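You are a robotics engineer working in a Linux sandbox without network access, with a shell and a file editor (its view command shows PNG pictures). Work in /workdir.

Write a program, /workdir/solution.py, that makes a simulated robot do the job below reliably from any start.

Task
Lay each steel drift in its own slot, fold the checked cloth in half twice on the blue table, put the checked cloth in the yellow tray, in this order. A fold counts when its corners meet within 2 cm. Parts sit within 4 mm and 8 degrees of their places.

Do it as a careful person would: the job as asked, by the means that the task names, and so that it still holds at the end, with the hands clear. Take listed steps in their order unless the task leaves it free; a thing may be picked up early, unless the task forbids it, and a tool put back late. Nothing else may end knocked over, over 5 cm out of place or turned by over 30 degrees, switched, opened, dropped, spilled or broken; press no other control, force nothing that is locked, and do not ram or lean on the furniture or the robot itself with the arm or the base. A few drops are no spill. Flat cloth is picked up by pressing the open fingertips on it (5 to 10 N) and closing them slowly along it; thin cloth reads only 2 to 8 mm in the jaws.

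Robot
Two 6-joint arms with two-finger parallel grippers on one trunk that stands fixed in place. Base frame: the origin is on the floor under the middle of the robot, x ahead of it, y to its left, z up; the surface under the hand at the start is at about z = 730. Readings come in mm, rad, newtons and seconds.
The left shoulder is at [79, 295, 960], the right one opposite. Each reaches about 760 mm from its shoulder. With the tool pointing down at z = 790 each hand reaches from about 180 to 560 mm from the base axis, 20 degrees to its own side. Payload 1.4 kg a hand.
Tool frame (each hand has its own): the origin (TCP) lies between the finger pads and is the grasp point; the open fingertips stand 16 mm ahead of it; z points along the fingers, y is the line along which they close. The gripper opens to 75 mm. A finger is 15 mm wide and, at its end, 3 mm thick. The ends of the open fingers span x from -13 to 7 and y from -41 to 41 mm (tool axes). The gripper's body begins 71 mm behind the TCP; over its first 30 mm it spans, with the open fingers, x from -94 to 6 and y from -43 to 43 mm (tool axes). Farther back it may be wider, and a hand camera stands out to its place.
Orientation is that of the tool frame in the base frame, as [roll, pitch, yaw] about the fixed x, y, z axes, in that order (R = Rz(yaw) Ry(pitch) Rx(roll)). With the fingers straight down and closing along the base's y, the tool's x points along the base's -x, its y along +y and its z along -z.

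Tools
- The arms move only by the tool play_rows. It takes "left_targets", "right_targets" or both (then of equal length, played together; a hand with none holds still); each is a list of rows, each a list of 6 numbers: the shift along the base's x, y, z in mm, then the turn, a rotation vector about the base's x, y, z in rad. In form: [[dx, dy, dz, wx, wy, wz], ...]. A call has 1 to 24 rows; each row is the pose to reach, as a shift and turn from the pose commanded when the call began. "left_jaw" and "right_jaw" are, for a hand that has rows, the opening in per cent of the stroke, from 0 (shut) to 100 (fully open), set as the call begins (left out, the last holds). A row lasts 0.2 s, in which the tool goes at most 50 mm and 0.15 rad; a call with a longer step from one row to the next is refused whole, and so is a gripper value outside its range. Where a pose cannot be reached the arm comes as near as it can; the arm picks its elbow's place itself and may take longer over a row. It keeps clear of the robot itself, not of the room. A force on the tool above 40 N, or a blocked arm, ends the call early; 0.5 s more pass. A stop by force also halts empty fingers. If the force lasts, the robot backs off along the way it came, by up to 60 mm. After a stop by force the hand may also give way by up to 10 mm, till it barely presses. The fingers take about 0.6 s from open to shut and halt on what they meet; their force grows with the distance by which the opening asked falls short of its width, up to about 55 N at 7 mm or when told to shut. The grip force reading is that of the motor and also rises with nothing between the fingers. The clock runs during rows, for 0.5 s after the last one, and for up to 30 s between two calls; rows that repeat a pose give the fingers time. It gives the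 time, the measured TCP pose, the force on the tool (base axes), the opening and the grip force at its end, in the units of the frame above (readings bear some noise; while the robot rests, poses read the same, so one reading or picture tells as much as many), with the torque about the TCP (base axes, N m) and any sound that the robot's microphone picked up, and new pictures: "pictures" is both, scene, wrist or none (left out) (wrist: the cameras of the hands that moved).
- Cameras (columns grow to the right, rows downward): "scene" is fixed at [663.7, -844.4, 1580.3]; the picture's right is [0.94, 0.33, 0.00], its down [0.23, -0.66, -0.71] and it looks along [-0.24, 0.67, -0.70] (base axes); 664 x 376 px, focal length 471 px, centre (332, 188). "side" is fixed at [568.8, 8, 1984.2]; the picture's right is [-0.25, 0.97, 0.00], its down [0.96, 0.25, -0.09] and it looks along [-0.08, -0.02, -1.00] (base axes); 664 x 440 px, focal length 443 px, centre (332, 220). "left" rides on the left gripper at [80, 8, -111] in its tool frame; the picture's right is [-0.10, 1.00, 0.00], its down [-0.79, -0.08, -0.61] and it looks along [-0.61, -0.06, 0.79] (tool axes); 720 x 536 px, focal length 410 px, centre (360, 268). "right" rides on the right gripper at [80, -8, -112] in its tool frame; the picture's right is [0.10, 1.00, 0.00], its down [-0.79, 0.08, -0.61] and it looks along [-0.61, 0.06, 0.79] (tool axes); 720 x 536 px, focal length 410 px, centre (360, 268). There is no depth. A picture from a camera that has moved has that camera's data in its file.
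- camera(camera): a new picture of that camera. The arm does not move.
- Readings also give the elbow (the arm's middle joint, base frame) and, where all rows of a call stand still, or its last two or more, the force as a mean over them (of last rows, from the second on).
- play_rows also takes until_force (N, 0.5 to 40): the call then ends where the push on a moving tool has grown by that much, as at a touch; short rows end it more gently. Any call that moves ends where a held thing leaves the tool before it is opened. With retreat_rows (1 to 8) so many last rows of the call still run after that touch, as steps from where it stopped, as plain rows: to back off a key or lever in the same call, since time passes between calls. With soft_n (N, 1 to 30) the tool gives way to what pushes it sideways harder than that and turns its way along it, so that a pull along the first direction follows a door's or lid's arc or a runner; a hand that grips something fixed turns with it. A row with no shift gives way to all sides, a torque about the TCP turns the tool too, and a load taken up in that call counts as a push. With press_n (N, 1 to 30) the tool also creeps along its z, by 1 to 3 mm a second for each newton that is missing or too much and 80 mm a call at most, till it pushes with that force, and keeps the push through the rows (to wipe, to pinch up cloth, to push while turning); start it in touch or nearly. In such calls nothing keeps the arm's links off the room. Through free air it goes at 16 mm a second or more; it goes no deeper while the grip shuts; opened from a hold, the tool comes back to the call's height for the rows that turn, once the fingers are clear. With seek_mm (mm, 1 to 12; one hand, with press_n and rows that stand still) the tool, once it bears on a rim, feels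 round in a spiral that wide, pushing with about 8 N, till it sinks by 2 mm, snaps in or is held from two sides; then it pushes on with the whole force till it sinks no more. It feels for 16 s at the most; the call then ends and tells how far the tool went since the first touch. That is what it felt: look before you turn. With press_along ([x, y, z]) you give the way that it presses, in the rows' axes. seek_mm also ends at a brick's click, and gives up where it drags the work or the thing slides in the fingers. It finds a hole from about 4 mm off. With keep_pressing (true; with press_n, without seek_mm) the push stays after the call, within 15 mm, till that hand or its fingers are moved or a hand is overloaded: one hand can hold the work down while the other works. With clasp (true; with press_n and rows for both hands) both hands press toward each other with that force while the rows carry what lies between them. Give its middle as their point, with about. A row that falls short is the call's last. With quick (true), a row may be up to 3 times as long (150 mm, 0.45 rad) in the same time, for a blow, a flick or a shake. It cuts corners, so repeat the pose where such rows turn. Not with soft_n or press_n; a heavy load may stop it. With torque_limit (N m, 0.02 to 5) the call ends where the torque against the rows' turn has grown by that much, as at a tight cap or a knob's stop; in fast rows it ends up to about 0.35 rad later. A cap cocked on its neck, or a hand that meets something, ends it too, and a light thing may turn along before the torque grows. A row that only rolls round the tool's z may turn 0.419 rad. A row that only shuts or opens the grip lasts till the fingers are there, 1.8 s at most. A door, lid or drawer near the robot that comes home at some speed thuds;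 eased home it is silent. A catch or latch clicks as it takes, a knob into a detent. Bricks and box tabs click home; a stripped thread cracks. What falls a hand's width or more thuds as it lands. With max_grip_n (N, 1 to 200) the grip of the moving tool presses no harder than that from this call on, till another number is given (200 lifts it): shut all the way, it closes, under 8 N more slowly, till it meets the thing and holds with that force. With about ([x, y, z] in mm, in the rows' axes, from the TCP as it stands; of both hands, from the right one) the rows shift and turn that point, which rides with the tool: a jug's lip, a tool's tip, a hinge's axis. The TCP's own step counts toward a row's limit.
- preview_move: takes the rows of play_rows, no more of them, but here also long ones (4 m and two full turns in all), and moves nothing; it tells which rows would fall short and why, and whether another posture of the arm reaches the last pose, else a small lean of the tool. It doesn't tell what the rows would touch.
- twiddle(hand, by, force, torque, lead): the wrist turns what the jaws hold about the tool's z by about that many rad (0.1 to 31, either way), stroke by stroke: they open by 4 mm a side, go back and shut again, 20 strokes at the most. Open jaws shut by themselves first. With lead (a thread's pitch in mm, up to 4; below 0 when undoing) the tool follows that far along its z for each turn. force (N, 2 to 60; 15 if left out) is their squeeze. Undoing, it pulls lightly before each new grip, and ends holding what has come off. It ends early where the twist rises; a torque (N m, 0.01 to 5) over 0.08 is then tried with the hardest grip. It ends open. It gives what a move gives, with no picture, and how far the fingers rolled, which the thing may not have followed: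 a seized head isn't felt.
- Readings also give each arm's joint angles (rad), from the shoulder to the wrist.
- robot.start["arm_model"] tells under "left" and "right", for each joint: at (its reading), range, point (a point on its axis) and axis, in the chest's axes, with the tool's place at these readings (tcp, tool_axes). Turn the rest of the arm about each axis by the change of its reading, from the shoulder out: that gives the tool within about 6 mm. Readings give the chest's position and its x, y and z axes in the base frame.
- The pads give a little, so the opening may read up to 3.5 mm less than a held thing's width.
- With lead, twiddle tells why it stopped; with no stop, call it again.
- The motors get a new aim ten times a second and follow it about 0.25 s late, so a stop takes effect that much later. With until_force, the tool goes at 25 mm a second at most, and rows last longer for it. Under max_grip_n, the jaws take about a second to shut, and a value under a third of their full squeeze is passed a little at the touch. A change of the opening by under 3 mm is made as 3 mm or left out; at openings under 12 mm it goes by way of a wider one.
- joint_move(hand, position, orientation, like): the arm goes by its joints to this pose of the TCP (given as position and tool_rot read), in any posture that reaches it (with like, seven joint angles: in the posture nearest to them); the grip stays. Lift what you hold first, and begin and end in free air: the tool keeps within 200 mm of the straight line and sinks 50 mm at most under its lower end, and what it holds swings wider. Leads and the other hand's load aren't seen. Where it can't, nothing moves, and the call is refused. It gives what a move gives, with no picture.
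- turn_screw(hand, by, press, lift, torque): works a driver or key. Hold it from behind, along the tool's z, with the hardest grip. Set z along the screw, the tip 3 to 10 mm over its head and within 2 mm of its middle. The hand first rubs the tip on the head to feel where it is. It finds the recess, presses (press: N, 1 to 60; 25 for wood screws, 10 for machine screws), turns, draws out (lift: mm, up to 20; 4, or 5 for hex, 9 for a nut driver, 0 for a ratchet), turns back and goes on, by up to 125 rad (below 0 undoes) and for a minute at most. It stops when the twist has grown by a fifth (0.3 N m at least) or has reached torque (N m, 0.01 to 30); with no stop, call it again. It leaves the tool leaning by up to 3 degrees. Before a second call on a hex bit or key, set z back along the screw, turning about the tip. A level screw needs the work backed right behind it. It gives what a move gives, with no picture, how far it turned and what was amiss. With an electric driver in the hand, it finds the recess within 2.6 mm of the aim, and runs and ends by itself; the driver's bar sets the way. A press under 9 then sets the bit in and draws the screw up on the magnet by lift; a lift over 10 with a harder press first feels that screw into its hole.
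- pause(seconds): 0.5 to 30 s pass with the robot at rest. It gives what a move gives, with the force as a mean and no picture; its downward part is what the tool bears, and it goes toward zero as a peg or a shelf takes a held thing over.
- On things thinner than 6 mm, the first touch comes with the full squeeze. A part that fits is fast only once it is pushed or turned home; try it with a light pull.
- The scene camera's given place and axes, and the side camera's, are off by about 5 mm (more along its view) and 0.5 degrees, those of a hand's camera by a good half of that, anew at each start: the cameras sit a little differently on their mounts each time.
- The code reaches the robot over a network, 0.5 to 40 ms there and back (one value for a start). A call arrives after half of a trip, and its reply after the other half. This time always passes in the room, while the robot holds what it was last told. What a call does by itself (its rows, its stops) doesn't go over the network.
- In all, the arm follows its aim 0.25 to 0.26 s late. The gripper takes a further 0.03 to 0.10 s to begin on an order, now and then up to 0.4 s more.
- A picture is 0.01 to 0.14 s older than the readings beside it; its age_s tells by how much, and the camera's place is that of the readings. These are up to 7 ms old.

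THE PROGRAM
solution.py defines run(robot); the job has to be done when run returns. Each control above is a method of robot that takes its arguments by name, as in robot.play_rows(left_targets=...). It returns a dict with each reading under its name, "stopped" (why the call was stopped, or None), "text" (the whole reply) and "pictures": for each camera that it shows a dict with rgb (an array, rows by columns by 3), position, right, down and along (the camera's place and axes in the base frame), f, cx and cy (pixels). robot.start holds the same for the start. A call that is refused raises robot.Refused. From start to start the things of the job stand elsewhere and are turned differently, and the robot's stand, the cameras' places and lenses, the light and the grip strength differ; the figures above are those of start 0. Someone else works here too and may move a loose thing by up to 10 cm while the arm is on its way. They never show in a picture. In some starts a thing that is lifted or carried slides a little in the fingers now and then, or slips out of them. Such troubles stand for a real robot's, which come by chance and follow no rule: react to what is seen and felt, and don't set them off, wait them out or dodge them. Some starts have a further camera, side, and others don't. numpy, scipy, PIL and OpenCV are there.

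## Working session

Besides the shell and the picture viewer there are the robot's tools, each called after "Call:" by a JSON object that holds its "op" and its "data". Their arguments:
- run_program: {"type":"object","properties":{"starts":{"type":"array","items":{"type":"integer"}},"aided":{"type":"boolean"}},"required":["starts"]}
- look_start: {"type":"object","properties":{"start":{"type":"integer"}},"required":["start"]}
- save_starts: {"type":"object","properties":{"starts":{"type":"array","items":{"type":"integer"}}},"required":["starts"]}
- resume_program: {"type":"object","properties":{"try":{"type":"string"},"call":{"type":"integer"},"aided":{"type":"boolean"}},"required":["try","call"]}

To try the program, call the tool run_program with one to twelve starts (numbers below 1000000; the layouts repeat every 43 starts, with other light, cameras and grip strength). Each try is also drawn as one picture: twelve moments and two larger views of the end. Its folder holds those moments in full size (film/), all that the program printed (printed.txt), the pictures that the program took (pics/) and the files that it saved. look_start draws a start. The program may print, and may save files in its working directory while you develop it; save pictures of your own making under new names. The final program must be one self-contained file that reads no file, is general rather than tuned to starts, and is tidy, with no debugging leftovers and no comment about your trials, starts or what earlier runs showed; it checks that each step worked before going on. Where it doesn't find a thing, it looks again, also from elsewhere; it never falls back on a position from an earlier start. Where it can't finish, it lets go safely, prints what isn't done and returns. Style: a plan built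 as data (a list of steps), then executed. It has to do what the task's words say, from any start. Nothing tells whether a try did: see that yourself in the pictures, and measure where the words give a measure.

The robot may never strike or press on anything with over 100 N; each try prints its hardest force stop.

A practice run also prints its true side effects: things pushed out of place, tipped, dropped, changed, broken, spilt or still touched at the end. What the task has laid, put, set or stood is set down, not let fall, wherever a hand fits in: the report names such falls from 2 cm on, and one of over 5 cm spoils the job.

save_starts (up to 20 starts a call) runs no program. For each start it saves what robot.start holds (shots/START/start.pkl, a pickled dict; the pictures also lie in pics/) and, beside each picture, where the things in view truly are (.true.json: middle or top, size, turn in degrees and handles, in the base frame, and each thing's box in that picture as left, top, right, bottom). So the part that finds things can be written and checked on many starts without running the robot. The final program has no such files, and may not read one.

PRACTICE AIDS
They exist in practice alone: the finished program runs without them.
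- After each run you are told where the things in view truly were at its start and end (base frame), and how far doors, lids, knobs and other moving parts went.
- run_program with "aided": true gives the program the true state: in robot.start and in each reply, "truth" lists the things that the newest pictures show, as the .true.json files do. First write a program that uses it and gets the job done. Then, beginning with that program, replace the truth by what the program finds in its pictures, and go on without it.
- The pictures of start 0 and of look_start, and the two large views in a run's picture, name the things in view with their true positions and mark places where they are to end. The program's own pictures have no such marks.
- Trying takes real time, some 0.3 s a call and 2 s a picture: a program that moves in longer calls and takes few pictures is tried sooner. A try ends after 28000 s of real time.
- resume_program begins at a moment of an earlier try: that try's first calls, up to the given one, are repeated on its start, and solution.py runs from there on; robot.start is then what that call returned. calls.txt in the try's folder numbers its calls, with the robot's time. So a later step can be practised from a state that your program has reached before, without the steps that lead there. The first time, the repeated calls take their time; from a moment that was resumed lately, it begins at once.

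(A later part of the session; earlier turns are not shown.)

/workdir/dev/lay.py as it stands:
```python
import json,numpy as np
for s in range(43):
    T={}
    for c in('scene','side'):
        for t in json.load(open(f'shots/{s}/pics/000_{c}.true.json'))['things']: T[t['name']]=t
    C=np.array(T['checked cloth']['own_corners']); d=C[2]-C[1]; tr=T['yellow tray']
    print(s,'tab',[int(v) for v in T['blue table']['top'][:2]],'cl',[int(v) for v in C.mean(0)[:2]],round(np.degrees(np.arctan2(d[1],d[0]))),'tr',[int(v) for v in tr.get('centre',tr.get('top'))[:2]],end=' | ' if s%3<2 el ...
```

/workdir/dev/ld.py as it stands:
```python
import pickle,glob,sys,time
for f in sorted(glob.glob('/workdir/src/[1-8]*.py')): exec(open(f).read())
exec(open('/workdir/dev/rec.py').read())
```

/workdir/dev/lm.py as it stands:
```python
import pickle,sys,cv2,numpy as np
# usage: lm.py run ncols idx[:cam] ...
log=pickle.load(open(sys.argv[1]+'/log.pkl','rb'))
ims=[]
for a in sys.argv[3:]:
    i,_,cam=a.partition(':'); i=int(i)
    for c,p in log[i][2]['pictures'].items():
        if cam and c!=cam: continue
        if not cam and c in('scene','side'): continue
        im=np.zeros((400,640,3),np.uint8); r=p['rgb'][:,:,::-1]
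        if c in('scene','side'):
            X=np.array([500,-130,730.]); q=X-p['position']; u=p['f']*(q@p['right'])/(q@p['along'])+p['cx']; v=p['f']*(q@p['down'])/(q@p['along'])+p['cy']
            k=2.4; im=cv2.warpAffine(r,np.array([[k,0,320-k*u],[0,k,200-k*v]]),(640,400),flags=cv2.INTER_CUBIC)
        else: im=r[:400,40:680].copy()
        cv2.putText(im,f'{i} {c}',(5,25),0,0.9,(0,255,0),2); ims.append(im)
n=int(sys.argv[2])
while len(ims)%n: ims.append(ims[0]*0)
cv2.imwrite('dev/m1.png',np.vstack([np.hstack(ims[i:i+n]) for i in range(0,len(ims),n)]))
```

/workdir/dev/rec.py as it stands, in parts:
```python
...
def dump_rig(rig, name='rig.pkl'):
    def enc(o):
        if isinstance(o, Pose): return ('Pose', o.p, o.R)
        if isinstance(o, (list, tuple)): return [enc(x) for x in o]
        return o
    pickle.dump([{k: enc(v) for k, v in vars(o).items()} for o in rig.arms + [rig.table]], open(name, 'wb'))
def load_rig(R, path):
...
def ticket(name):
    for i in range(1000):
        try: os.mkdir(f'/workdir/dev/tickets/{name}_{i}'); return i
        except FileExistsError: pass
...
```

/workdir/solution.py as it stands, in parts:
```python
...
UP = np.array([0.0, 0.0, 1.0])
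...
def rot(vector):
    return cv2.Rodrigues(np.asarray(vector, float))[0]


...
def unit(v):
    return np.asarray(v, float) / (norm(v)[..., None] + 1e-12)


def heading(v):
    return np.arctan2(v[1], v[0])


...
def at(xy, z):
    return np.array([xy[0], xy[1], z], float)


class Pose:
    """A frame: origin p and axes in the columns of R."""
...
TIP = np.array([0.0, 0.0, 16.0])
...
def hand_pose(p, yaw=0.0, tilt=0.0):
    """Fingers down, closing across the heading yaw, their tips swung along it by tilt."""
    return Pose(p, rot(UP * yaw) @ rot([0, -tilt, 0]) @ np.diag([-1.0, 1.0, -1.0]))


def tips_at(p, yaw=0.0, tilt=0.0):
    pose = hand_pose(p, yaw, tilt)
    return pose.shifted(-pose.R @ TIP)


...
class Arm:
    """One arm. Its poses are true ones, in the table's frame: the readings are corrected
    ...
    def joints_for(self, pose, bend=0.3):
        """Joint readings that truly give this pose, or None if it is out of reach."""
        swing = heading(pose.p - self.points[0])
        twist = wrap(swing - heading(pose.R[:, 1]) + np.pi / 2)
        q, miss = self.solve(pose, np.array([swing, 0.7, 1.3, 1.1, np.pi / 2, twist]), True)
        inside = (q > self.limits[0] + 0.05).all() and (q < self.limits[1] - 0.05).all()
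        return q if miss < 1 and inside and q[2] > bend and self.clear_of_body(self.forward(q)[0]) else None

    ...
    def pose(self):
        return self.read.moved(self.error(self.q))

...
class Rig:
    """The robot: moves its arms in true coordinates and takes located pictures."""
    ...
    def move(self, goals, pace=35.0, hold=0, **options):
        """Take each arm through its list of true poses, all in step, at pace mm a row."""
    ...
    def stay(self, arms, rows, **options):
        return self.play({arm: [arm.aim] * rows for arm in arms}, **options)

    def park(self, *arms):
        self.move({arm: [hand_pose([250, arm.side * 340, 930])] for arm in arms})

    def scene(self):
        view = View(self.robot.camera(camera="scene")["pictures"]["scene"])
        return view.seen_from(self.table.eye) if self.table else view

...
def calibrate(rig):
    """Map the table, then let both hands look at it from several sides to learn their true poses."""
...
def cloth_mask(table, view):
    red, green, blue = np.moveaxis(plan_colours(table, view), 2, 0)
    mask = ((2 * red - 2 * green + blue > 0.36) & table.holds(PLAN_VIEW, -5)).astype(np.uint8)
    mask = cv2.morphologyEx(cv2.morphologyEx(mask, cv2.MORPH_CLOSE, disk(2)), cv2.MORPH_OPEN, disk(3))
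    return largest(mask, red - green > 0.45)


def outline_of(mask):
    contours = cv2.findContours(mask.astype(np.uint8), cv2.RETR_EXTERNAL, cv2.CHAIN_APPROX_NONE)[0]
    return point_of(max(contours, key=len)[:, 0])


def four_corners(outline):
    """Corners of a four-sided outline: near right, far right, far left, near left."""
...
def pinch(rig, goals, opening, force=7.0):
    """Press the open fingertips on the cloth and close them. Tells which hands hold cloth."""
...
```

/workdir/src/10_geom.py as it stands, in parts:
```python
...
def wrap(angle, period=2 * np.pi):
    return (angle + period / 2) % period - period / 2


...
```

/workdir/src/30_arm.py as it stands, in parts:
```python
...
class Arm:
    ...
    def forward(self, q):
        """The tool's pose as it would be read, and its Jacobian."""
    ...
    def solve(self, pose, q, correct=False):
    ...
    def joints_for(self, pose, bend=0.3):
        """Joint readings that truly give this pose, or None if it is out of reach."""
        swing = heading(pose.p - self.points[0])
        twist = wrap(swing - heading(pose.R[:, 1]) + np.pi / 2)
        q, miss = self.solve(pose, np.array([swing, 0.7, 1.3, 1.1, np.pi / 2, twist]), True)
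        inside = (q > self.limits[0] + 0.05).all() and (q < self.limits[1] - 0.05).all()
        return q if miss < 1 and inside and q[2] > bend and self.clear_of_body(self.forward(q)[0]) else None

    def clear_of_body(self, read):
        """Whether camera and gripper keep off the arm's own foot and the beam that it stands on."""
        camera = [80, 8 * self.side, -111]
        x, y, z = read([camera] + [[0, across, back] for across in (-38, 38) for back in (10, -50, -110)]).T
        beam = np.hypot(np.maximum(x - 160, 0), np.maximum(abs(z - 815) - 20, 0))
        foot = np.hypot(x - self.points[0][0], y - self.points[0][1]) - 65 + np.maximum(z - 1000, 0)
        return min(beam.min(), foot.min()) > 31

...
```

View /workdir/dev/m1.png

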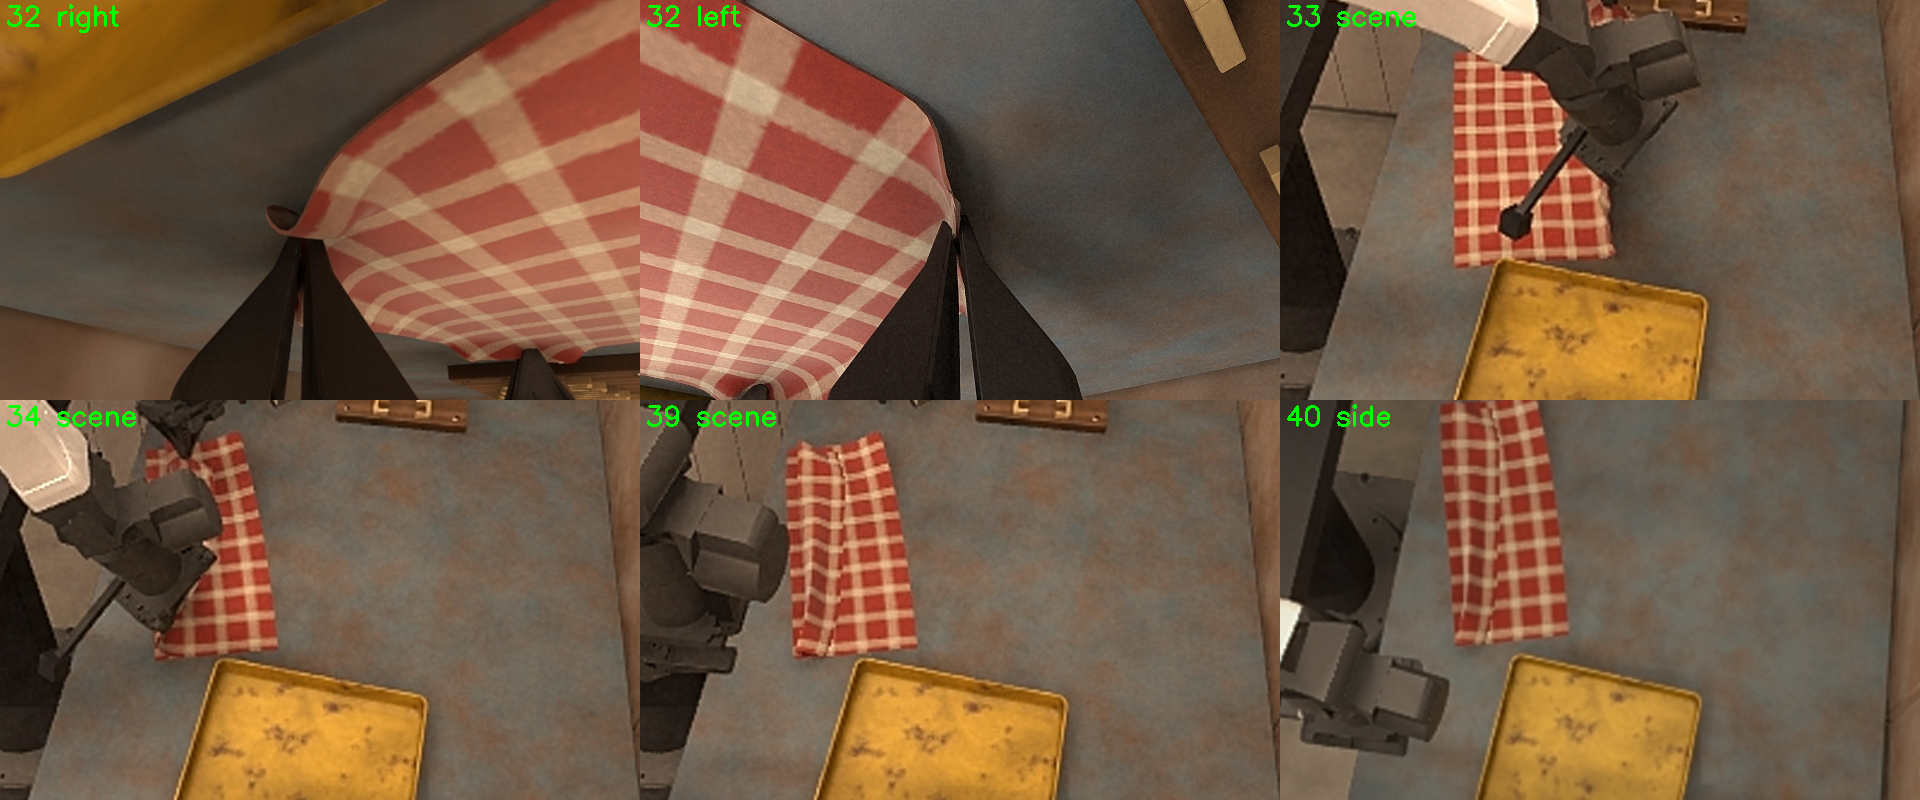

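```bash
cd /workdir && cat > dev/e9.py <<'E'
def leaned(p, yaw, tilt, line, lean):
    R = rot(at(line, 0) * lean) @ hand_pose(p, yaw, tilt).R
    return Pose(p - R @ TIP, R)
def go(R):
    k = ticket('c'); W, HALF, LEAN, W2, F2 = [(60, 140, .6, 75, 8), (60, 110, .6, 60, 8), (75, 85, .6, 75, 11), (50, 125, .3, 50, 8)][k]; print('variant', k, W, HALF, LEAN, W2, F2)
    rig = Rig(R); calibrate(rig); dump_rig(rig); print('calibrated', R.n)
    def truth(tag):
        R.camera(camera='side'); c = np.array(R.truth['checked cloth']['own_corners']); print(R.n, tag, c.astype(int).tolist(), R.truth['checked cloth'].get('top_z'))
    def rep(tag):
        print(R.n, tag, *[f"{a.pose(TIP)} w {a.opening}" for a in rig.arms])
    C = four_corners(outline_of(cloth_mask(rig.table, rig.scene())))
    ex = unit(C[1] - C[0] + C[2] - C[3]); ey = np.array([-ex[1], ex[0]]); M = C.mean(0)
    yaw = {a: heading(-a.side * ey) for a in rig.arms}
    G = {a: tips_at(at(M + a.side * HALF * ey, 731), yaw[a], .35) for a in rig.arms}
    print(list(pinch(rig, G, W).values())); rep('pinched'); rig.stay(rig.arms, 1, pictures='wrist')
    def row(s, h, lean): return {a: leaned(at(M + s * ex + a.side * HALF * ey, 731 + h), yaw[a], .35, ey, -lean) for a in rig.arms}
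    def play(rows, **o): rig.move({a: [r[a] for r in rows] for a in rig.arms}, **o)
    play([row(0, 80, 0), row(0, 175, 0.1), row(90, 175, LEAN)], pace=15, pictures='both', hold=3); rep('up')
    play([row(60, 130, LEAN), row(-20, 70, LEAN), row(-90, 20, LEAN)], pace=15, pictures='both'); rep('down')
    rig.stay(rig.arms, 4, jaw=25)
    play([row(-120, 50, LEAN), row(-100, 120, 0)]); rig.park(*rig.arms); sc = rig.scene(); truth('fold1')
    C = four_corners(outline_of(cloth_mask(rig.table, sc))); M = C.mean(0); print(C.astype(int).tolist())
    ey = unit(C[3] - C[0] + C[2] - C[1]); ex = np.array([ey[1], -ey[0]]); a = rig.right
    print(list(pinch(rig, {a: tips_at(at(M, 733), heading(ex), .2)}, W2, F2).values())); rep('pinched'); rig.stay([a], 1, pictures='wrist')
    def row(s, h, lean): return leaned(at(M + s * ey, 731 + h), heading(ex), .2, ex, lean)
    rig.move({a: [row(0, 80, 0), row(0, 185, 0), row(90, 185, .4)]}, pace=15, pictures='both', hold=3); rep('up')
    rig.move({a: [row(60, 130, LEAN), row(-20, 70, LEAN), row(-90, 22, LEAN)]}, pace=15, pictures='both'); rep('down')
    rig.stay([a], 4, jaw=30)
    rig.move({a: [row(-120, 55, LEAN), row(-100, 120, 0)]}); rig.park(a); sc = rig.scene(); truth('fold2')
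E
cat src/[1-6]*.py dev/rec.py dev/e9.py > solution.py
cat > dev/t19.py <<'E'
exec(open('dev/ld.py').read()); exec(open('dev/e9.py').read())
log=pickle.load(open('runs/013_start128/log.pkl','rb'))
L,Rr=[Arm(n,log[0][2]) for n in('left','right')]
ey=np.array([0,1.]);ex=np.array([1.,0])
for M in [(437,-30),(467,-45),(500,-90)]:
  for HALF in (140,85):
    print(M,HALF,[[int(a.joints_for(leaned(at(np.array(M)+s*ex+a.side*HALF*ey,731+h),-a.side*np.pi/2,.35,ey,-lean),.15) is not None) for s,h,lean in[(0,0,0),(0,175,.1),(90,175,.6),(60,130,.6),(-90,20,.6),(-120,50,.6)]] for a in(L,Rr)])
print(leaned(np.zeros(3),0,0,ey,-.6).R[:,2],leaned(np.zeros(3),0,0,ex,.6).R[:,2])
E
python3 dev/t19.py; python3 dev/lay.py
```

```text
(437, -30) 140 [[1, 0, 0, 0, 0, 0], [1, 1, 1, 1, 1, 1]]
(437, -30) 85 [[1, 0, 0, 0, 0, 0], [1, 1, 1, 1, 1, 1]]
(467, -45) 140 [[1, 0, 0, 0, 0, 0], [1, 1, 1, 1, 1, 1]]
(467, -45) 85 [[1, 0, 0, 0, 0, 0], [1, 1, 1, 1, 1, 1]]
(500, -90) 140 [[1, 0, 0, 0, 0, 0], [1, 1, 1, 1, 1, 1]]
(500, -90) 85 [[1, 0, 0, 0, 0, 0], [1, 1, 1, 1, 1, 1]]
[ 0.56  0.   -0.83] [ 0.    0.56 -0.83]
0 tab [545, -15] cl [494, -94] 8 tr [422, -390] | 1 tab [545, 35] cl [487, -34] 7 tr [429, -353] | 2 tab [595, -15] cl [518, -72] 8 tr [495, -387]
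3 tab [545, 35] cl [437, -30] 9 tr [479, -329] | 4 tab [595, 35] cl [516, -30] 11 tr [560, -338] | 5 tab [545, -15] cl [521, -91] 6 tr [504, -377]
6 tab [545, -15] cl [487, -84] 7 tr [534, -403] | 7 tab [545, 35] cl [450, -38] 3 tr [461, -355] | 8 tab [595, 35] cl [564, -28] 2 tr [587, -342]
9 tab [545, 35] cl [487, -34] 7 tr [568, -346] | 10 tab [595, -15] cl [537, -84] 7 tr [522, -403] | 11 tab [595, 35] cl [548, -40] 8 tr [542, -329]
12 tab [595, -15] cl [603, -86] 4 tr [562, -370] | 13 tab [595, 35] cl [537, -34] 7 tr [587, -355] | 14 tab [495, 35] cl [443, -48] 8 tr [374, -344]
15 tab [595, -65] cl [576, -138] 5 tr [439, -448] | 16 tab [595, 35] cl [506, -25] 10 tr [613, -318] | 17 tab [495, 35] cl [480, -16] 5 tr [390, -348]
18 tab [495, -15] cl [437, -84] 7 tr [510, -387] | 19 tab [495, 35] cl [476, -14] 14 tr [377, -344] | 20 tab [545, 85] cl [487, 15] 7 tr [602, -293]
21 tab [495, 35] cl [437, -34] 7 tr [471, -320] | 22 tab [545, -15] cl [487, -84] 7 tr [464, -406] | 23 tab [545, -65] cl [466, -125] 0 tr [386, -449]
24 tab [545, -15] cl [468, -83] 9 tr [429, -382] | 25 tab [545, -15] cl [494, -92] 8 tr [483, -386] | 26 tab [545, -15] cl [487, -84] 7 tr [488, -407]
27 tab [495, 35] cl [437, -34] 7 tr [396, -344] | 28 tab [545, -15] cl [473, -68] 4 tr [530, -381] | 29 tab [545, -15] cl [470, -66] 6 tr [483, -405]
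30 tab [545, -15] cl [487, -84] 7 tr [502, -407] | 31 tab [545, -15] cl [487, -84] 7 tr [557, -367] | 32 tab [595, -65] cl [487, -137] 7 tr [566, -421]
33 tab [595, 85] cl [588, 33] -1 tr [474, -305] | 34 tab [495, 85] cl [428, 27] 7 tr [400, -293] | 35 tab [545, 85] cl [467, 6] 8 tr [529, -282]
36 tab [595, 35] cl [519, -25] 5 tr [511, -344] | 37 tab [495, 35] cl [404, -37] 8 tr [476, -342] | 38 tab [545, 85] cl [471, 20] 7 tr [444, -292]
39 tab [595, 35] cl [582, -30] 6 tr [592, -336] | 40 tab [595, -15] cl [537, -84] 7 tr [541, -387] | 41 tab [545, -15] cl [487, -84] 7 tr [427, -397]
42 tab [545, 35] cl [467, -45] 7 tr [509, -340] | 
```

```bash
cd /workdir && cat >> dev/t19.py <<'E'
print(L.limits)
M=(437,-30);HALF=140
for a in (L,Rr):
  for s,h,lean in[(0,0,0),(0,175,.1),(90,175,.6),(60,130,.6),(-90,20,.6),(-120,50,.6)]:
    pose=leaned(at(np.array(M)+s*ex+a.side*HALF*ey,731+h),-a.side*np.pi/2,.35,ey,-lean)
    swing = heading(pose.p - a.points[0]); twist = wrap(swing - heading(pose.R[:, 1]) + np.pi / 2)
    q,miss=a.solve(pose, np.array([swing, 0.7, 1.3, 1.1, np.pi / 2, twist]), True); print(a.name,q,round(miss,2),a.clear_of_body(a.forward(q)[0]))
E
python3 dev/t19.py | tail -14
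```

```text
[[-2.58 -1.54  0.03 -1.54  0.03 -2.06]
 [ 3.02  2.06  3.05  1.54  3.11  2.06]]
left [ 0.42  0.78  1.71  0.51  1.25 -1.13] 0.01 True
left [0.44 0.42 1.53 0.94 1.3  5.17] 0.0 True
left [0.44 0.37 1.8  0.29 1.48 5.07] 0.0 True
left [0.47 0.36 2.02 0.09 1.51 5.1 ] 0.0 True
left [ 0.75  0.4   2.66 -0.6   1.68  5.31] 0.0 True
left [ 0.84  0.19  2.74 -0.45  1.74  5.38] 0.0 True
right [ 0.28  0.73  1.8   0.51  1.24 -1.27] 0.02 True
right [ 0.3   0.35  1.63  0.96  1.27 -1.26] 0.0 True
right [ 0.29  0.3   1.89  0.28  1.39 -1.33] 0.0 True
right [ 0.32  0.28  2.12  0.07  1.41 -1.31] 0.0 True
right [ 0.54  0.35  2.81 -0.7   1.55 -1.13] 0.0 True
right [ 0.62  0.07  2.9  -0.51  1.6  -1.07] 0.0 True
```

```bash
cd /workdir && python3 - <<'E'
s=open('src/30_arm.py').read()
s=s.replace("q, miss = self.solve(pose, np.array([swing, 0.7, 1.3, 1.1, np.pi / 2, twist]), True)","guess = np.array([-self.side * swing, 0.7, 1.3, 1.1, np.pi / 2, -self.side * twist])\n        q, miss = self.solve(pose, guess, True)")
open('src/30_arm.py','w').write(s)
E
python3 dev/t19.py | head -7; cat src/[1-6]*.py dev/rec.py dev/e9.py > solution.py
```

```text
(437, -30) 140 [[1, 1, 1, 1, 1, 1], [1, 1, 1, 1, 1, 1]]
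(437, -30) 85 [[1, 1, 1, 1, 1, 1], [1, 1, 1, 1, 1, 1]]
(467, -45) 140 [[1, 1, 1, 1, 1, 1], [1, 1, 1, 1, 1, 1]]
(467, -45) 85 [[1, 1, 1, 1, 1, 1], [1, 1, 1, 1, 1, 1]]
(500, -90) 140 [[1, 1, 1, 1, 1, 1], [1, 1, 1, 1, 1, 1]]
(500, -90) 85 [[1, 1, 1, 1, 1, 1], [1, 1, 1, 1, 1, 1]]
[ 0.56  0.   -0.83] [ 0.    0.56 -0.83]
```

Call:
{"op": "run_program", "data": {"starts": [3,46,89,132], "aided": true}}

```text
start 3: the program ran to its end; ended at 108 s after 51 calls; force stops 0; side effects: none; picture: runs/014_start3/film.png
truly, at the start (base frame, mm): long drift middle [367.0, 248.0, 738.0], turned 93.0 degrees; medium drift middle [320.0, 302.0, 738.0], turned -84.0 degrees; short drift middle [415.0, 275.0, 738.0], turned -85.0 degrees; stubby drift middle [533.0, 467.0, 738.0], turned -60.0 degrees; tiny drift middle [438.0, 168.0, 738.0], turned -88.0 degrees; checked cloth middle [435.0, -31.0, 731.0], its own corners [[257.0, 101.0, 731.0], [307.0, -211.0, 731.0], [617.0, -162.0, 731.0], [568.0, 150.0, 731.0]], 100% lying open; blue table top [545.0, 35.0, 730.0], turned -90.0 degrees; yellow tray top [479.0, -329.0, 734.0], turned -90.0 degrees; yellow tray middle [479.0, -329.0, 745.0], turned -90.0 degrees
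truly, at the end (base frame, mm): long drift middle [367.0, 248.0, 738.0], turned 93.0 degrees; medium drift middle [320.0, 302.0, 738.0], turned -84.0 degrees; short drift middle [415.0, 275.0, 738.0], turned -85.0 degrees; stubby drift middle [533.0, 467.0, 738.0], turned -60.0 degrees; tiny drift middle [438.0, 168.0, 738.0], turned -88.0 degrees; checked cloth middle [412.0, -69.0, 736.0], its own corners [[465.0, 23.0, 732.0], [462.0, 20.0, 731.0], [491.0, -3.0, 731.0], [469.0, 18.0, 735.0]], 27% lying open; blue table top [545.0, 35.0, 730.0], turned -90.0 degrees; yellow tray top [479.0, -329.0, 734.0], turned -90.0 degrees; yellow tray middle [479.0, -329.0, 745.0], turned -90.0 degrees
variant 0 60 140 0.6 75 8
calibrated 22
[True, True]
29 pinched [432.83 108.73 732.65] w 2.8 [ 469.3  -169.6   731.38] w 3.4
32 up [518.13 120.22 904.61] w 2.5 [ 553.39 -156.4   901.48] w 2.2
33 down [340.12  98.03 749.35] w 2.5 [ 373.66 -182.98  747.51] w 2.2
38 fold1 [[456, 129, 731], [485, -188, 731], [501, -187, 732], [465, 129, 732]] 759.0
[[353, -189], [516, -191], [481, 129], [325, 110]]
[True]
42 pinched [249.7  339.83 914.53] w 24.5 [415.72 -35.96 731.62] w 5.6
45 up [249.49 339.85 914.23] w 24.5 [409.82  52.2  913.1 ] w 5.3
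46 down [249.4  339.85 914.23] w 24.5 [ 427.35 -125.96  752.12] w 3.4
51 fold2 [[465, 23, 732], [462, 20, 731], [491, -3, 731], [469, 18, 735]] 766.0

start 46: the program ran to its end; ended at 108 s after 51 calls; force stops 0; side effects: none; picture: runs/014_start46/film.png
truly, at the start (base frame, mm): long drift middle [367.0, 248.0, 738.0], turned 93.0 degrees; medium drift middle [320.0, 302.0, 738.0], turned -84.0 degrees; short drift middle [415.0, 275.0, 738.0], turned -85.0 degrees; stubby drift middle [533.0, 467.0, 738.0], turned -60.0 degrees; tiny drift middle [438.0, 168.0, 738.0], turned -88.0 degrees; checked cloth middle [435.0, -31.0, 731.0], its own corners [[257.0, 101.0, 731.0], [307.0, -211.0, 731.0], [617.0, -162.0, 731.0], [568.0, 150.0, 731.0]], 100% lying open; blue table top [545.0, 35.0, 730.0], turned -90.0 degrees; yellow tray top [479.0, -329.0, 734.0], turned -90.0 degrees; yellow tray middle [479.0, -329.0, 745.0], turned -90.0 degrees
truly, at the end (base frame, mm): long drift middle [367.0, 248.0, 738.0], turned 93.0 degrees; medium drift middle [320.0, 302.0, 738.0], turned -84.0 degrees; short drift middle [415.0, 275.0, 738.0], turned -85.0 degrees; stubby drift middle [533.0, 467.0, 738.0], turned -60.0 degrees; tiny drift middle [438.0, 168.0, 738.0], turned -88.0 degrees; checked cloth middle [399.0, -73.0, 737.0], its own corners [[427.0, 30.0, 731.0], [446.0, 19.0, 731.0], [471.0, 4.0, 731.0], [449.0, 19.0, 734.0]], 28% lying open; blue table top [545.0, 35.0, 730.0], turned -90.0 degrees; yellow tray top [479.0, -329.0, 734.0], turned -90.0 degrees; yellow tray middle [479.0, -329.0, 745.0], turned -90.0 degrees
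variant 1 60 110 0.6 60 8
calibrated 20
[True, True]
27 pinched [420.83  77.21 732.94] w 4.0 [ 453.88 -141.26  732.19] w 2.0
30 up [509.89  90.15 904.29] w 3.5 [ 540.48 -128.06  902.26] w 2.0
31 down [332.52  64.15 749.77] w 3.5 [ 360.83 -155.31  747.71] w 2.0
36 fold1 [[436, 137, 738], [499, -175, 731], [498, -190, 731], [464, 126, 733]] 750.0
[[344, -203], [502, -191], [467, 138], [312, 110]]
[True]
42 pinched [250.6  340.41 914.47] w 24.5 [404.53 -35.44 732.72] w 3.2
45 up [250.4  340.41 914.37] w 24.5 [398.13  50.86 914.66] w 3.0
46 down [250.2  340.41 914.37] w 24.5 [ 415.45 -126.83  752.52] w 3.0
51 fold2 [[427, 30, 731], [446, 19, 731], [471, 4, 731], [449, 19, 734]] 766.0

start 89: the program crashed; ended at 66 s after 32 calls; force stops 0; side effects: wiper is still touched; picture: runs/014_start89/film.png
truly, at the start (base frame, mm): long drift middle [367.0, 248.0, 738.0], turned 93.0 degrees; medium drift middle [320.0, 302.0, 738.0], turned -84.0 degrees; short drift middle [415.0, 275.0, 738.0], turned -85.0 degrees; stubby drift middle [533.0, 467.0, 738.0], turned -60.0 degrees; tiny drift middle [438.0, 168.0, 738.0], turned -88.0 degrees; checked cloth middle [435.0, -31.0, 731.0], its own corners [[257.0, 101.0, 731.0], [307.0, -211.0, 731.0], [617.0, -162.0, 731.0], [568.0, 150.0, 731.0]], 100% lying open; blue table top [545.0, 35.0, 730.0], turned -90.0 degrees; yellow tray top [479.0, -329.0, 734.0], turned -90.0 degrees; yellow tray middle [479.0, -329.0, 745.0], turned -90.0 degrees
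truly, at the end (base frame, mm): long drift middle [367.0, 248.0, 738.0], turned 93.0 degrees; medium drift middle [320.0, 302.0, 738.0], turned -84.0 degrees; short drift middle [415.0, 275.0, 738.0], turned -85.0 degrees; stubby drift middle [533.0, 467.0, 738.0], turned -60.0 degrees; tiny drift middle [438.0, 168.0, 738.0], turned -88.0 degrees; checked cloth middle [500.0, -23.0, 840.0], its own corners [[473.0, 110.0, 771.0], [519.0, -124.0, 789.0], [520.0, -165.0, 747.0], [478.0, 105.0, 734.0]], 15% lying open; blue table top [545.0, 35.0, 730.0], turned -90.0 degrees; yellow tray top [479.0, -329.0, 734.0], turned -90.0 degrees; yellow tray middle [479.0, -329.0, 745.0], turned -90.0 degrees
variant 2 75 85 0.6 75 11
calibrated 22
[True, True]
29 pinched [396.81  50.57 734.34] w 2.4 [ 421.33 -116.16  734.99] w 2.7
32 up [481.8   66.21 903.53] w 2.4 [ 508.63 -103.77  902.24] w 2.1
Traceback (most recent call last):
  File "solution.py", line 762, in run
    try: go(R)
         ~~^^^
  File "solution.py", line 782, in go
    play([row(60, 130, LEAN), row(-20, 70, LEAN), row(-90, 20, LEAN)], pace=15, pictures='both'); rep('down')
    ~~~~^^^^^^^^^^^^^^^^^^^^^^^^^^^^^^^^^^^^^^^^^^^^^^^^^^^^^^^^^^^^^^^^^^^^^^^^^^^^^^^^^^^^^^^^
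  File "solution.py", line 780, in play
    def play(rows, **o): rig.move({a: [r[a] for r in rows] for a in rig.arms}, **o)
                         ~~~~~~~~^^^^^^^^^^^^^^^^^^^^^^^^^^^^^^^^^^^^^^^^^^^^^^^^^^
  File "solution.py", line 554, in move
    raise Trouble(f"a pose is out of the {arm.name} arm's reach")
<run_path>.Trouble: a pose is out of the left arm's reach

start 132: the program ran to its end; ended at 109 s after 52 calls; force stops 0; side effects: none; picture: runs/014_start132/film.png
truly, at the start (base frame, mm): long drift middle [367.0, 248.0, 738.0], turned 93.0 degrees; medium drift middle [320.0, 302.0, 738.0], turned -84.0 degrees; short drift middle [415.0, 275.0, 738.0], turned -85.0 degrees; stubby drift middle [533.0, 467.0, 738.0], turned -60.0 degrees; tiny drift middle [438.0, 168.0, 738.0], turned -88.0 degrees; checked cloth middle [435.0, -31.0, 731.0], its own corners [[257.0, 101.0, 731.0], [307.0, -211.0, 731.0], [617.0, -162.0, 731.0], [568.0, 150.0, 731.0]], 100% lying open; blue table top [545.0, 35.0, 730.0], turned -90.0 degrees; yellow tray top [479.0, -329.0, 734.0], turned -90.0 degrees; yellow tray middle [479.0, -329.0, 745.0], turned -90.0 degrees
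truly, at the end (base frame, mm): long drift middle [367.0, 248.0, 738.0], turned 93.0 degrees; medium drift middle [320.0, 302.0, 738.0], turned -84.0 degrees; short drift middle [415.0, 275.0, 738.0], turned -85.0 degrees; stubby drift middle [533.0, 467.0, 738.0], turned -60.0 degrees; tiny drift middle [438.0, 168.0, 738.0], turned -88.0 degrees; checked cloth middle [401.0, -46.0, 746.0], its own corners [[316.0, 69.0, 731.0], [422.0, -73.0, 731.0], [478.0, 5.0, 731.0], [483.0, 18.0, 733.0]], 30% lying open; blue table top [545.0, 35.0, 730.0], turned -90.0 degrees; yellow tray top [479.0, -329.0, 734.0], turned -90.0 degrees; yellow tray middle [479.0, -329.0, 745.0], turned -90.0 degrees
variant 3 50 125 0.3 50 8
calibrated 22
[True, True]
29 pinched [420.77  88.84 733.19] w 2.7 [ 456.97 -159.88  733.59] w 2.7
32 up [509.77 101.52 904.6 ] w 2.7 [ 544.56 -147.3   904.37] w 2.7
33 down [331.73  76.27 749.57] w 2.7 [ 367.03 -172.08  750.57] w 2.7
38 fold1 [[455, 134, 731], [496, -183, 731], [505, -182, 733], [461, 133, 733]] 748.0
[[356, -202], [513, -186], [466, 129], [314, 103]]
[True]
43 pinched [250.18 340.1  914.63] w 24.6 [410.44 -39.01 733.35] w 2.3
46 up [249.97 340.05 914.62] w 24.6 [398.78  48.15 914.25] w 2.3
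47 down [249.87 340.05 914.52] w 24.6 [ 424.46 -129.12  752.3 ] w 2.3
52 fold2 [[316, 69, 731], [422, -73, 731], [478, 5, 731], [483, 18, 733]] 781.0
```

```bash
cd /workdir && python3 dev/lm.py runs/014_start3 3 32:scene 37:scene 38:side 44 45:scene 45:right 46:scene 50:scene 51:side
```

```text
(no output)
```

View /workdir/dev/m1.png

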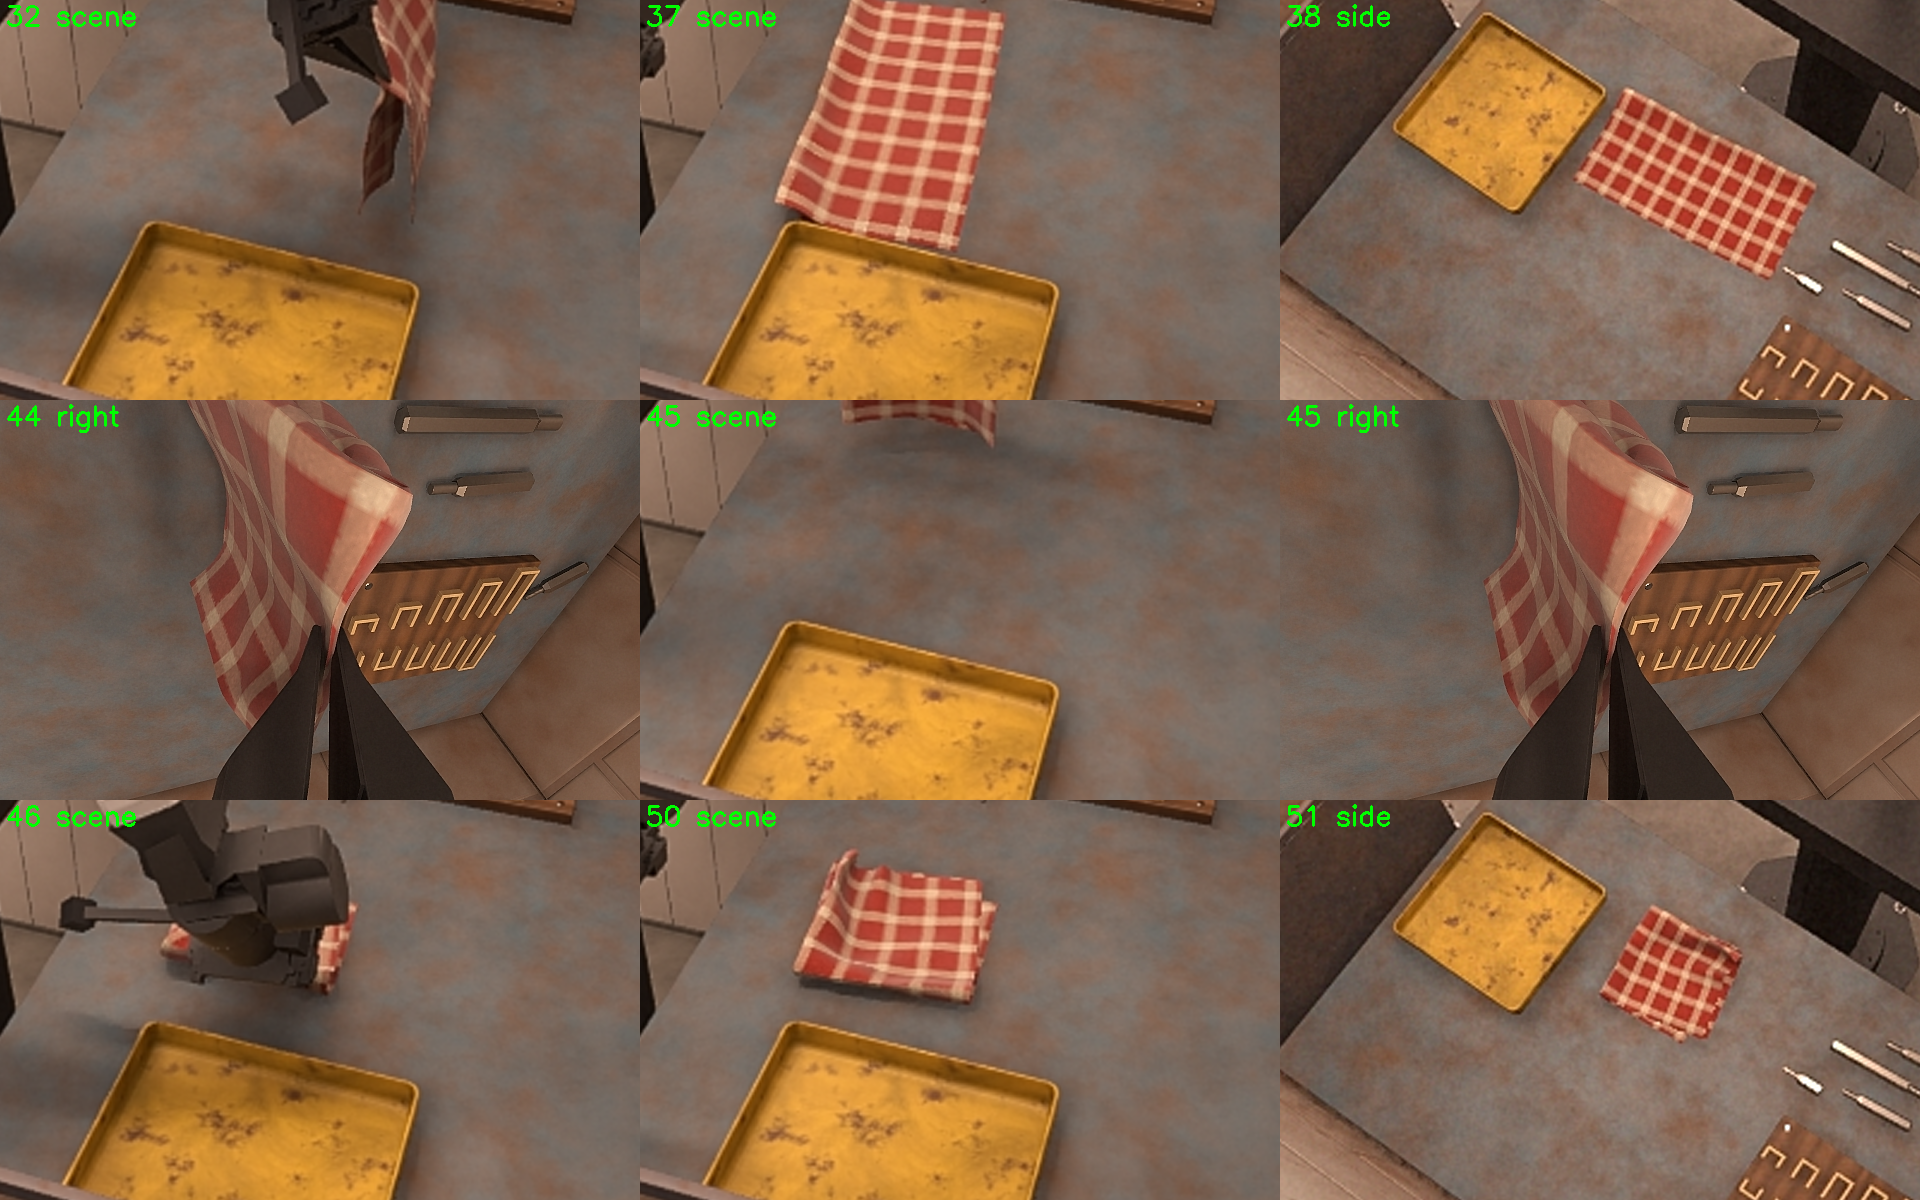

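```bash
cd /workdir && cat > dev/tc.py <<'E'
import pickle,sys,numpy as np
for run in sys.argv[1:]:
    log=pickle.load(open(run+'/log.pkl','rb')); last=None; print(run)
    for i,(n,k,o) in enumerate(log):
        for t in o.get('truth') or []:
            if t['name']=='checked cloth':
                c=np.array(t['own_corners']).astype(int)
                if last is None or abs(c-last).max()>2: print(' ',i,' '.join(','.join(map(str,x)) for x in c),t.get('top_z'))
                last=c
E
python3 dev/tc.py runs/014_start3 runs/014_start46 runs/014_start132; python3 - <<'E'
import pickle
log=pickle.load(open('/workdir/runs/014_start3/log.pkl','rb'))
print([t for t in log[-1][2]['truth'] if 'cloth' in t['name']])
E
```

```text
runs/014_start3
  0 257,101,731 307,-211,731 617,-162,731 568,150,731 740.0
  29 282,108,731 328,-208,731 595,-170,731 551,146,731 753.0
  31 495,138,766 529,-170,764 577,-171,771 518,140,773 919.0
  32 499,138,766 529,-170,764 575,-171,771 516,139,772 919.0
  33 455,129,731 485,-188,731 500,-187,732 464,130,732 767.0
  42 444,110,731 479,-170,731 493,-170,732 450,98,732 770.0
  44 458,66,761 463,49,763 473,23,769 458,69,768 929.0
  45 456,77,761 462,57,762 474,33,768 457,78,768 929.0
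  46 464,23,732 462,20,731 491,-4,731 468,18,735 773.0
runs/014_start46
  0 257,101,731 307,-211,731 617,-162,731 568,150,731 740.0
  27 298,119,731 322,-198,731 594,-166,731 542,149,731 751.0
  29 499,152,787 544,-160,759 561,-174,770 509,135,766 917.0
  30 499,152,787 547,-160,759 567,-173,770 511,135,766 917.0
  31 436,137,738 499,-175,731 498,-190,731 463,126,733 764.0
  42 409,118,731 488,-161,731 486,-172,731 432,105,733 773.0
  44 424,68,759 439,72,764 460,52,767 444,81,776 940.0
  45 423,73,759 439,76,764 460,58,767 443,86,777 939.0
  46 427,28,731 446,17,731 471,3,731 449,17,734 786.0
runs/014_start132
  0 257,101,731 307,-211,731 617,-162,731 568,150,731 740.0
  29 278,107,731 328,-207,731 593,-168,731 546,147,731 750.0
  31 490,136,766 536,-170,764 565,-171,767 514,139,769 922.0
  32 495,138,766 541,-169,764 572,-170,768 515,139,769 923.0
  33 455,134,731 495,-183,731 505,-182,733 460,133,733 766.0
  43 452,129,731 490,-177,731 502,-161,731 460,117,733 753.0
  45 319,97,731 428,-37,731 427,36,760 438,62,761 929.0
  46 319,97,731 428,-37,731 435,40,760 441,66,761 929.0
  47 316,69,731 421,-74,731 478,5,731 482,18,733 783.0
[{'name': 'checked cloth', 'centre': [412.0, -69.0, 736.0], 'corners': [[345.0, -154.0, 748.0], [499.0, -138.0, 731.0], [465.0, 23.0, 732.0], [338.0, -2.0, 751.0]], 'top_z': 766.0, 'own_corners': [[465.0, 23.0, 732.0], [462.0, 20.0, 731.0], [491.0, -3.0, 731.0], [469.0, 18.0, 735.0]], 'lies_open': 0.27}]
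```

```bash
cd /workdir && cat > dev/t20.py <<'E'
exec(open('dev/ld.py').read()); exec(open('dev/e9.py').read())
log=pickle.load(open('runs/013_start128/log.pkl','rb'))
L,Rr=[Arm(n,log[0][2]) for n in('left','right')]
ex=np.array([1.,0]);ey=np.array([0,1.])
def ok(a,p,yaw,t,lean,h=0): return a.joints_for(leaned(at(p,731+h),yaw,t,ex,lean),.3) is not None
print('far hand (right): min tilt deg at lean 0 / .4, h=0/180')
for y in (60,0,-60,-120,-180,-240):
    print(y,[[next((int(np.degrees(t)) for t in np.arange(0,.9,.05) if ok(Rr,(x,y),0,t,lean,h)),None) for lean,h in((0,0),(0,180),(.4,20))] for x in (550,575,600,625)])
print('near hand (left): tilt range at lean 0; max lean at tilt 0')
for y in (60,0,-60,-120,-180,-240):
    o=[]
    for x in (270,295,320):
        ts=[int(np.degrees(t)) for t in np.arange(-.3,.7,.05) if ok(L,(x,y),0,t,0)]; ls=[int(np.degrees(l)) for l in np.arange(-.8,.8,.1) if ok(L,(x,y),0,0,l,20)]
        o.append(((ts[0],ts[-1]) if ts else None,(ls[0],ls[-1]) if ls else None))
    print(y,o)
E
python3 dev/t20.py
```

```text
far hand (right): min tilt deg at lean 0 / .4, h=0/180
60 [[31, 42, 17], [37, 45, 22], [42, None, 28], [48, None, 34]]
0 [[20, 31, 8], [25, 37, 14], [31, 40, 20], [37, 45, 25]]
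-60 [[14, 22, 5], [20, 28, 11], [25, 34, 17], [31, 40, 22]]
-120 [[8, 17, 2], [14, 22, 8], [20, 28, 14], [25, 34, 20]]
-180 [[2, 14, 0], [8, 20, 5], [14, 25, 11], [20, 28, 17]]
-240 [[2, 11, 0], [8, 17, 5], [14, 22, 11], [17, 28, 17]]
near hand (left): tilt range at lean 0; max lean at tilt 0
60 [((-17, 0), (-40, 40)), ((-17, 11), (-45, 40)), ((-17, 25), (-45, 34))]
0 [((-17, 0), (-40, 28)), ((-17, 11), (-45, 28)), ((-17, 25), (-45, 22))]
-60 [((-17, 0), (-40, 17)), ((-17, 11), (-45, 17)), ((-17, 25), (-45, 11))]
-120 [((-17, 0), (-40, 5)), ((-11, 11), (-45, 5)), ((-5, 25), (-45, 0))]
-180 [(None, (-40, -5)), ((11, 11), (-45, -5)), ((17, 25), (-45, -11))]
-240 [(None, (-40, -17)), (None, (-45, -22)), (None, (-45, -22))]
```

```bash
cd /workdir && cat > dev/e10.py <<'E'
def leaned(p, yaw, tilt, line, lean):
    R = rot(at(line, 0) * lean) @ hand_pose(p, yaw, tilt).R
    return Pose(p - R @ TIP, R)
def way(a): return np.array([np.cos(a), np.sin(a)])
def go(R):
    k = ticket('d'); W, HALF, W2, F2, HALF2 = [(60, 135, 75, 8, 62), (50, 130, 75, 11, 62), (60, 125, 75, 8, 66), (60, 135, 75, 6, 58)][k]; print('variant', k)
    rig = Rig(R); calibrate(rig); dump_rig(rig); L, Rr = rig.arms
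    def truth(tag):
        R.camera(camera='side'); c = np.array(R.truth['checked cloth']['own_corners']); print(R.n, tag, (c - c[0])[1:, :2].astype(int).tolist(), R.truth['checked cloth'].get('top_z'))
    def play(rows, **o): rig.move({a: [r[a] for r in rows] for a in rig.arms}, **o)
    C = four_corners(outline_of(cloth_mask(rig.table, rig.scene())))
    psi = heading(C[1] - C[0] + C[2] - C[3]); M = C.mean(0)
    def row(M, psi, s, h, lean):
        return {a: leaned(at(M + s * way(psi + np.pi / 2) - a.side * HALF * way(psi), 731 + h), psi, .55 if a is Rr else 0, way(psi), lean) for a in rig.arms}
    rig.move({Rr: [tips_at(at(M + HALF * way(psi), 830), psi, .7)]})
    pinch(rig, row(M, psi, 0, 0, 0), W); print(R.n, L.opening, Rr.opening)
    N = np.array([445, -30]); p1 = -.25
    play([row(M, psi, 0, 80, 0.1), row(M, psi, 0, 175, .3), row(N, p1, 60, 175, .4)], pace=15, pictures='both', hold=3)
    play([row(N, p1, 35, 130, .4), row(N, p1, -45, 70, .25), row(N, p1, -110, 14, .05)], pace=15, pictures='both')
    rig.stay(rig.arms, 4, jaw=20)
    play([row(N, p1, -135, 25, -.05), row(N, p1, -130, 100, -.2)], pace=15); rig.park(L); rig.park(Rr); sc = rig.scene(); truth('fold1'); dump_rig(rig, 'rig2.pkl')
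    C = four_corners(outline_of(cloth_mask(rig.table, sc))); M = C.mean(0)
    psi = heading(C[1] - C[0] + C[2] - C[3]); ex, ey = way(psi), way(psi + np.pi / 2)
    def row(s, h, lean): return {a: leaned(at(M + s * ex + a.side * HALF2 * ey, 733 + h), heading(-a.side * ey), .5, ey, -lean) for a in rig.arms}
    pinch(rig, row(0, 0, 0), W2, F2); print(R.n, L.opening, Rr.opening); rig.stay(rig.arms, 1, pictures='both')
    play([row(0, 80, .1), row(0, 175, 0.3), row(80, 175, .5)], pace=15, pictures='both', hold=3)
    play([row(55, 130, .5), row(-25, 70, .5), row(-90, 18, .4)], pace=15, pictures='both')
    rig.stay(rig.arms, 4, jaw=25)
    play([row(-115, 40, .3), row(-100, 120, 0)]); rig.park(*rig.arms); sc = rig.scene(); truth('fold2')
E
cat src/[1-6]*.py dev/rec.py dev/e10.py > solution.py
cat > dev/fake.py <<'E'
# dry run of go() with a fake rig that only checks reach
exec(open('dev/ld.py').read()); exec(open(sys.argv[1]).read())
log=pickle.load(open('runs/014_start3/log.pkl','rb'))
class FR:
    Refused=Exception; n=0; truth={'checked cloth':{'own_corners':np.zeros((4,3))}}
    def camera(s,**k): pass
def Rig(R):
    rig=load_rig(R,'runs/014_start3/rig.pkl')
    def move(goals,**k):
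        for a,ps in goals.items():
            bad=[i for i,p in enumerate(ps) if a.joints_for(p,.2) is None]
            if bad: print('unreachable',a.name,bad,[ps[i].p for i in bad])
    rig.move=move; rig.settle=rig.press=rig.stay=lambda *a,**k:None; rig.scene=lambda:None
    return rig
calibrate=dump_rig=lambda *a:None; ticket=lambda n:0; cloth_mask=outline_of=lambda *a:None
Q=[np.array([[307.,-211],[617,-162],[568,150],[257,101]]),np.array([445,-55])+np.array([[-157,-79],[157,-79],[157,79],[-157,79]])@rot(UP*-.25)[:2,:2].T]
four_corners=lambda o:Q.pop(0)
go(FR())
E
python3 dev/fake.py dev/e10.py
```

```text
variant 0Traceback (most recent call last):
  File "/workdir/dev/fake.py", line 18, in <module>
    go(FR())
    ~~^^^^^^
  File "<string>", line 7, in go
  File "/workdir/dev/fake.py", line 8, in Rig
    rig=load_rig(R,'runs/014_start3/rig.pkl')
  File "<string>", line 36, in load_rig
TypeError: object.__new__(X): X is not a type object (function)
```

```bash
cd /workdir && python3 - <<'E'
s=open('dev/fake.py').read()
s=s.replace("def Rig(R):\n    rig=load_rig(R,'runs/014_start3/rig.pkl')","RIG=load_rig(None,'runs/014_start3/rig.pkl')\ndef Rig(R):\n    rig=RIG")
open('dev/fake.py','w').write(s)
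E
python3 dev/fake.py dev/e10.py
```

```text
variant 0
0 75.0 75.0
unreachable left [1] [array([304.64, -56.21, 921.29])]
0 fold1 [[0, 0], [0, 0], [0, 0]] None
0 75.0 75.0
0 fold2 [[0, 0], [0, 0], [0, 0]] None
```

```bash
cd /workdir && sed -i 's/row(M, psi, 0, 175, .3), row(N, p1, 60, 175, .4)/row(M, psi, 0, 170, .17), row(N, p1, 60, 170, .33)/' dev/e10.py && python3 dev/fake.py dev/e10.py; cat src/[1-6]*.py dev/rec.py dev/e10.py > solution.py
```

```text
variant 0
0 75.0 75.0
unreachable left [1] [array([304.32, -54.22, 916.77])]
0 fold1 [[0, 0], [0, 0], [0, 0]] None
0 75.0 75.0
0 fold2 [[0, 0], [0, 0], [0, 0]] None
```

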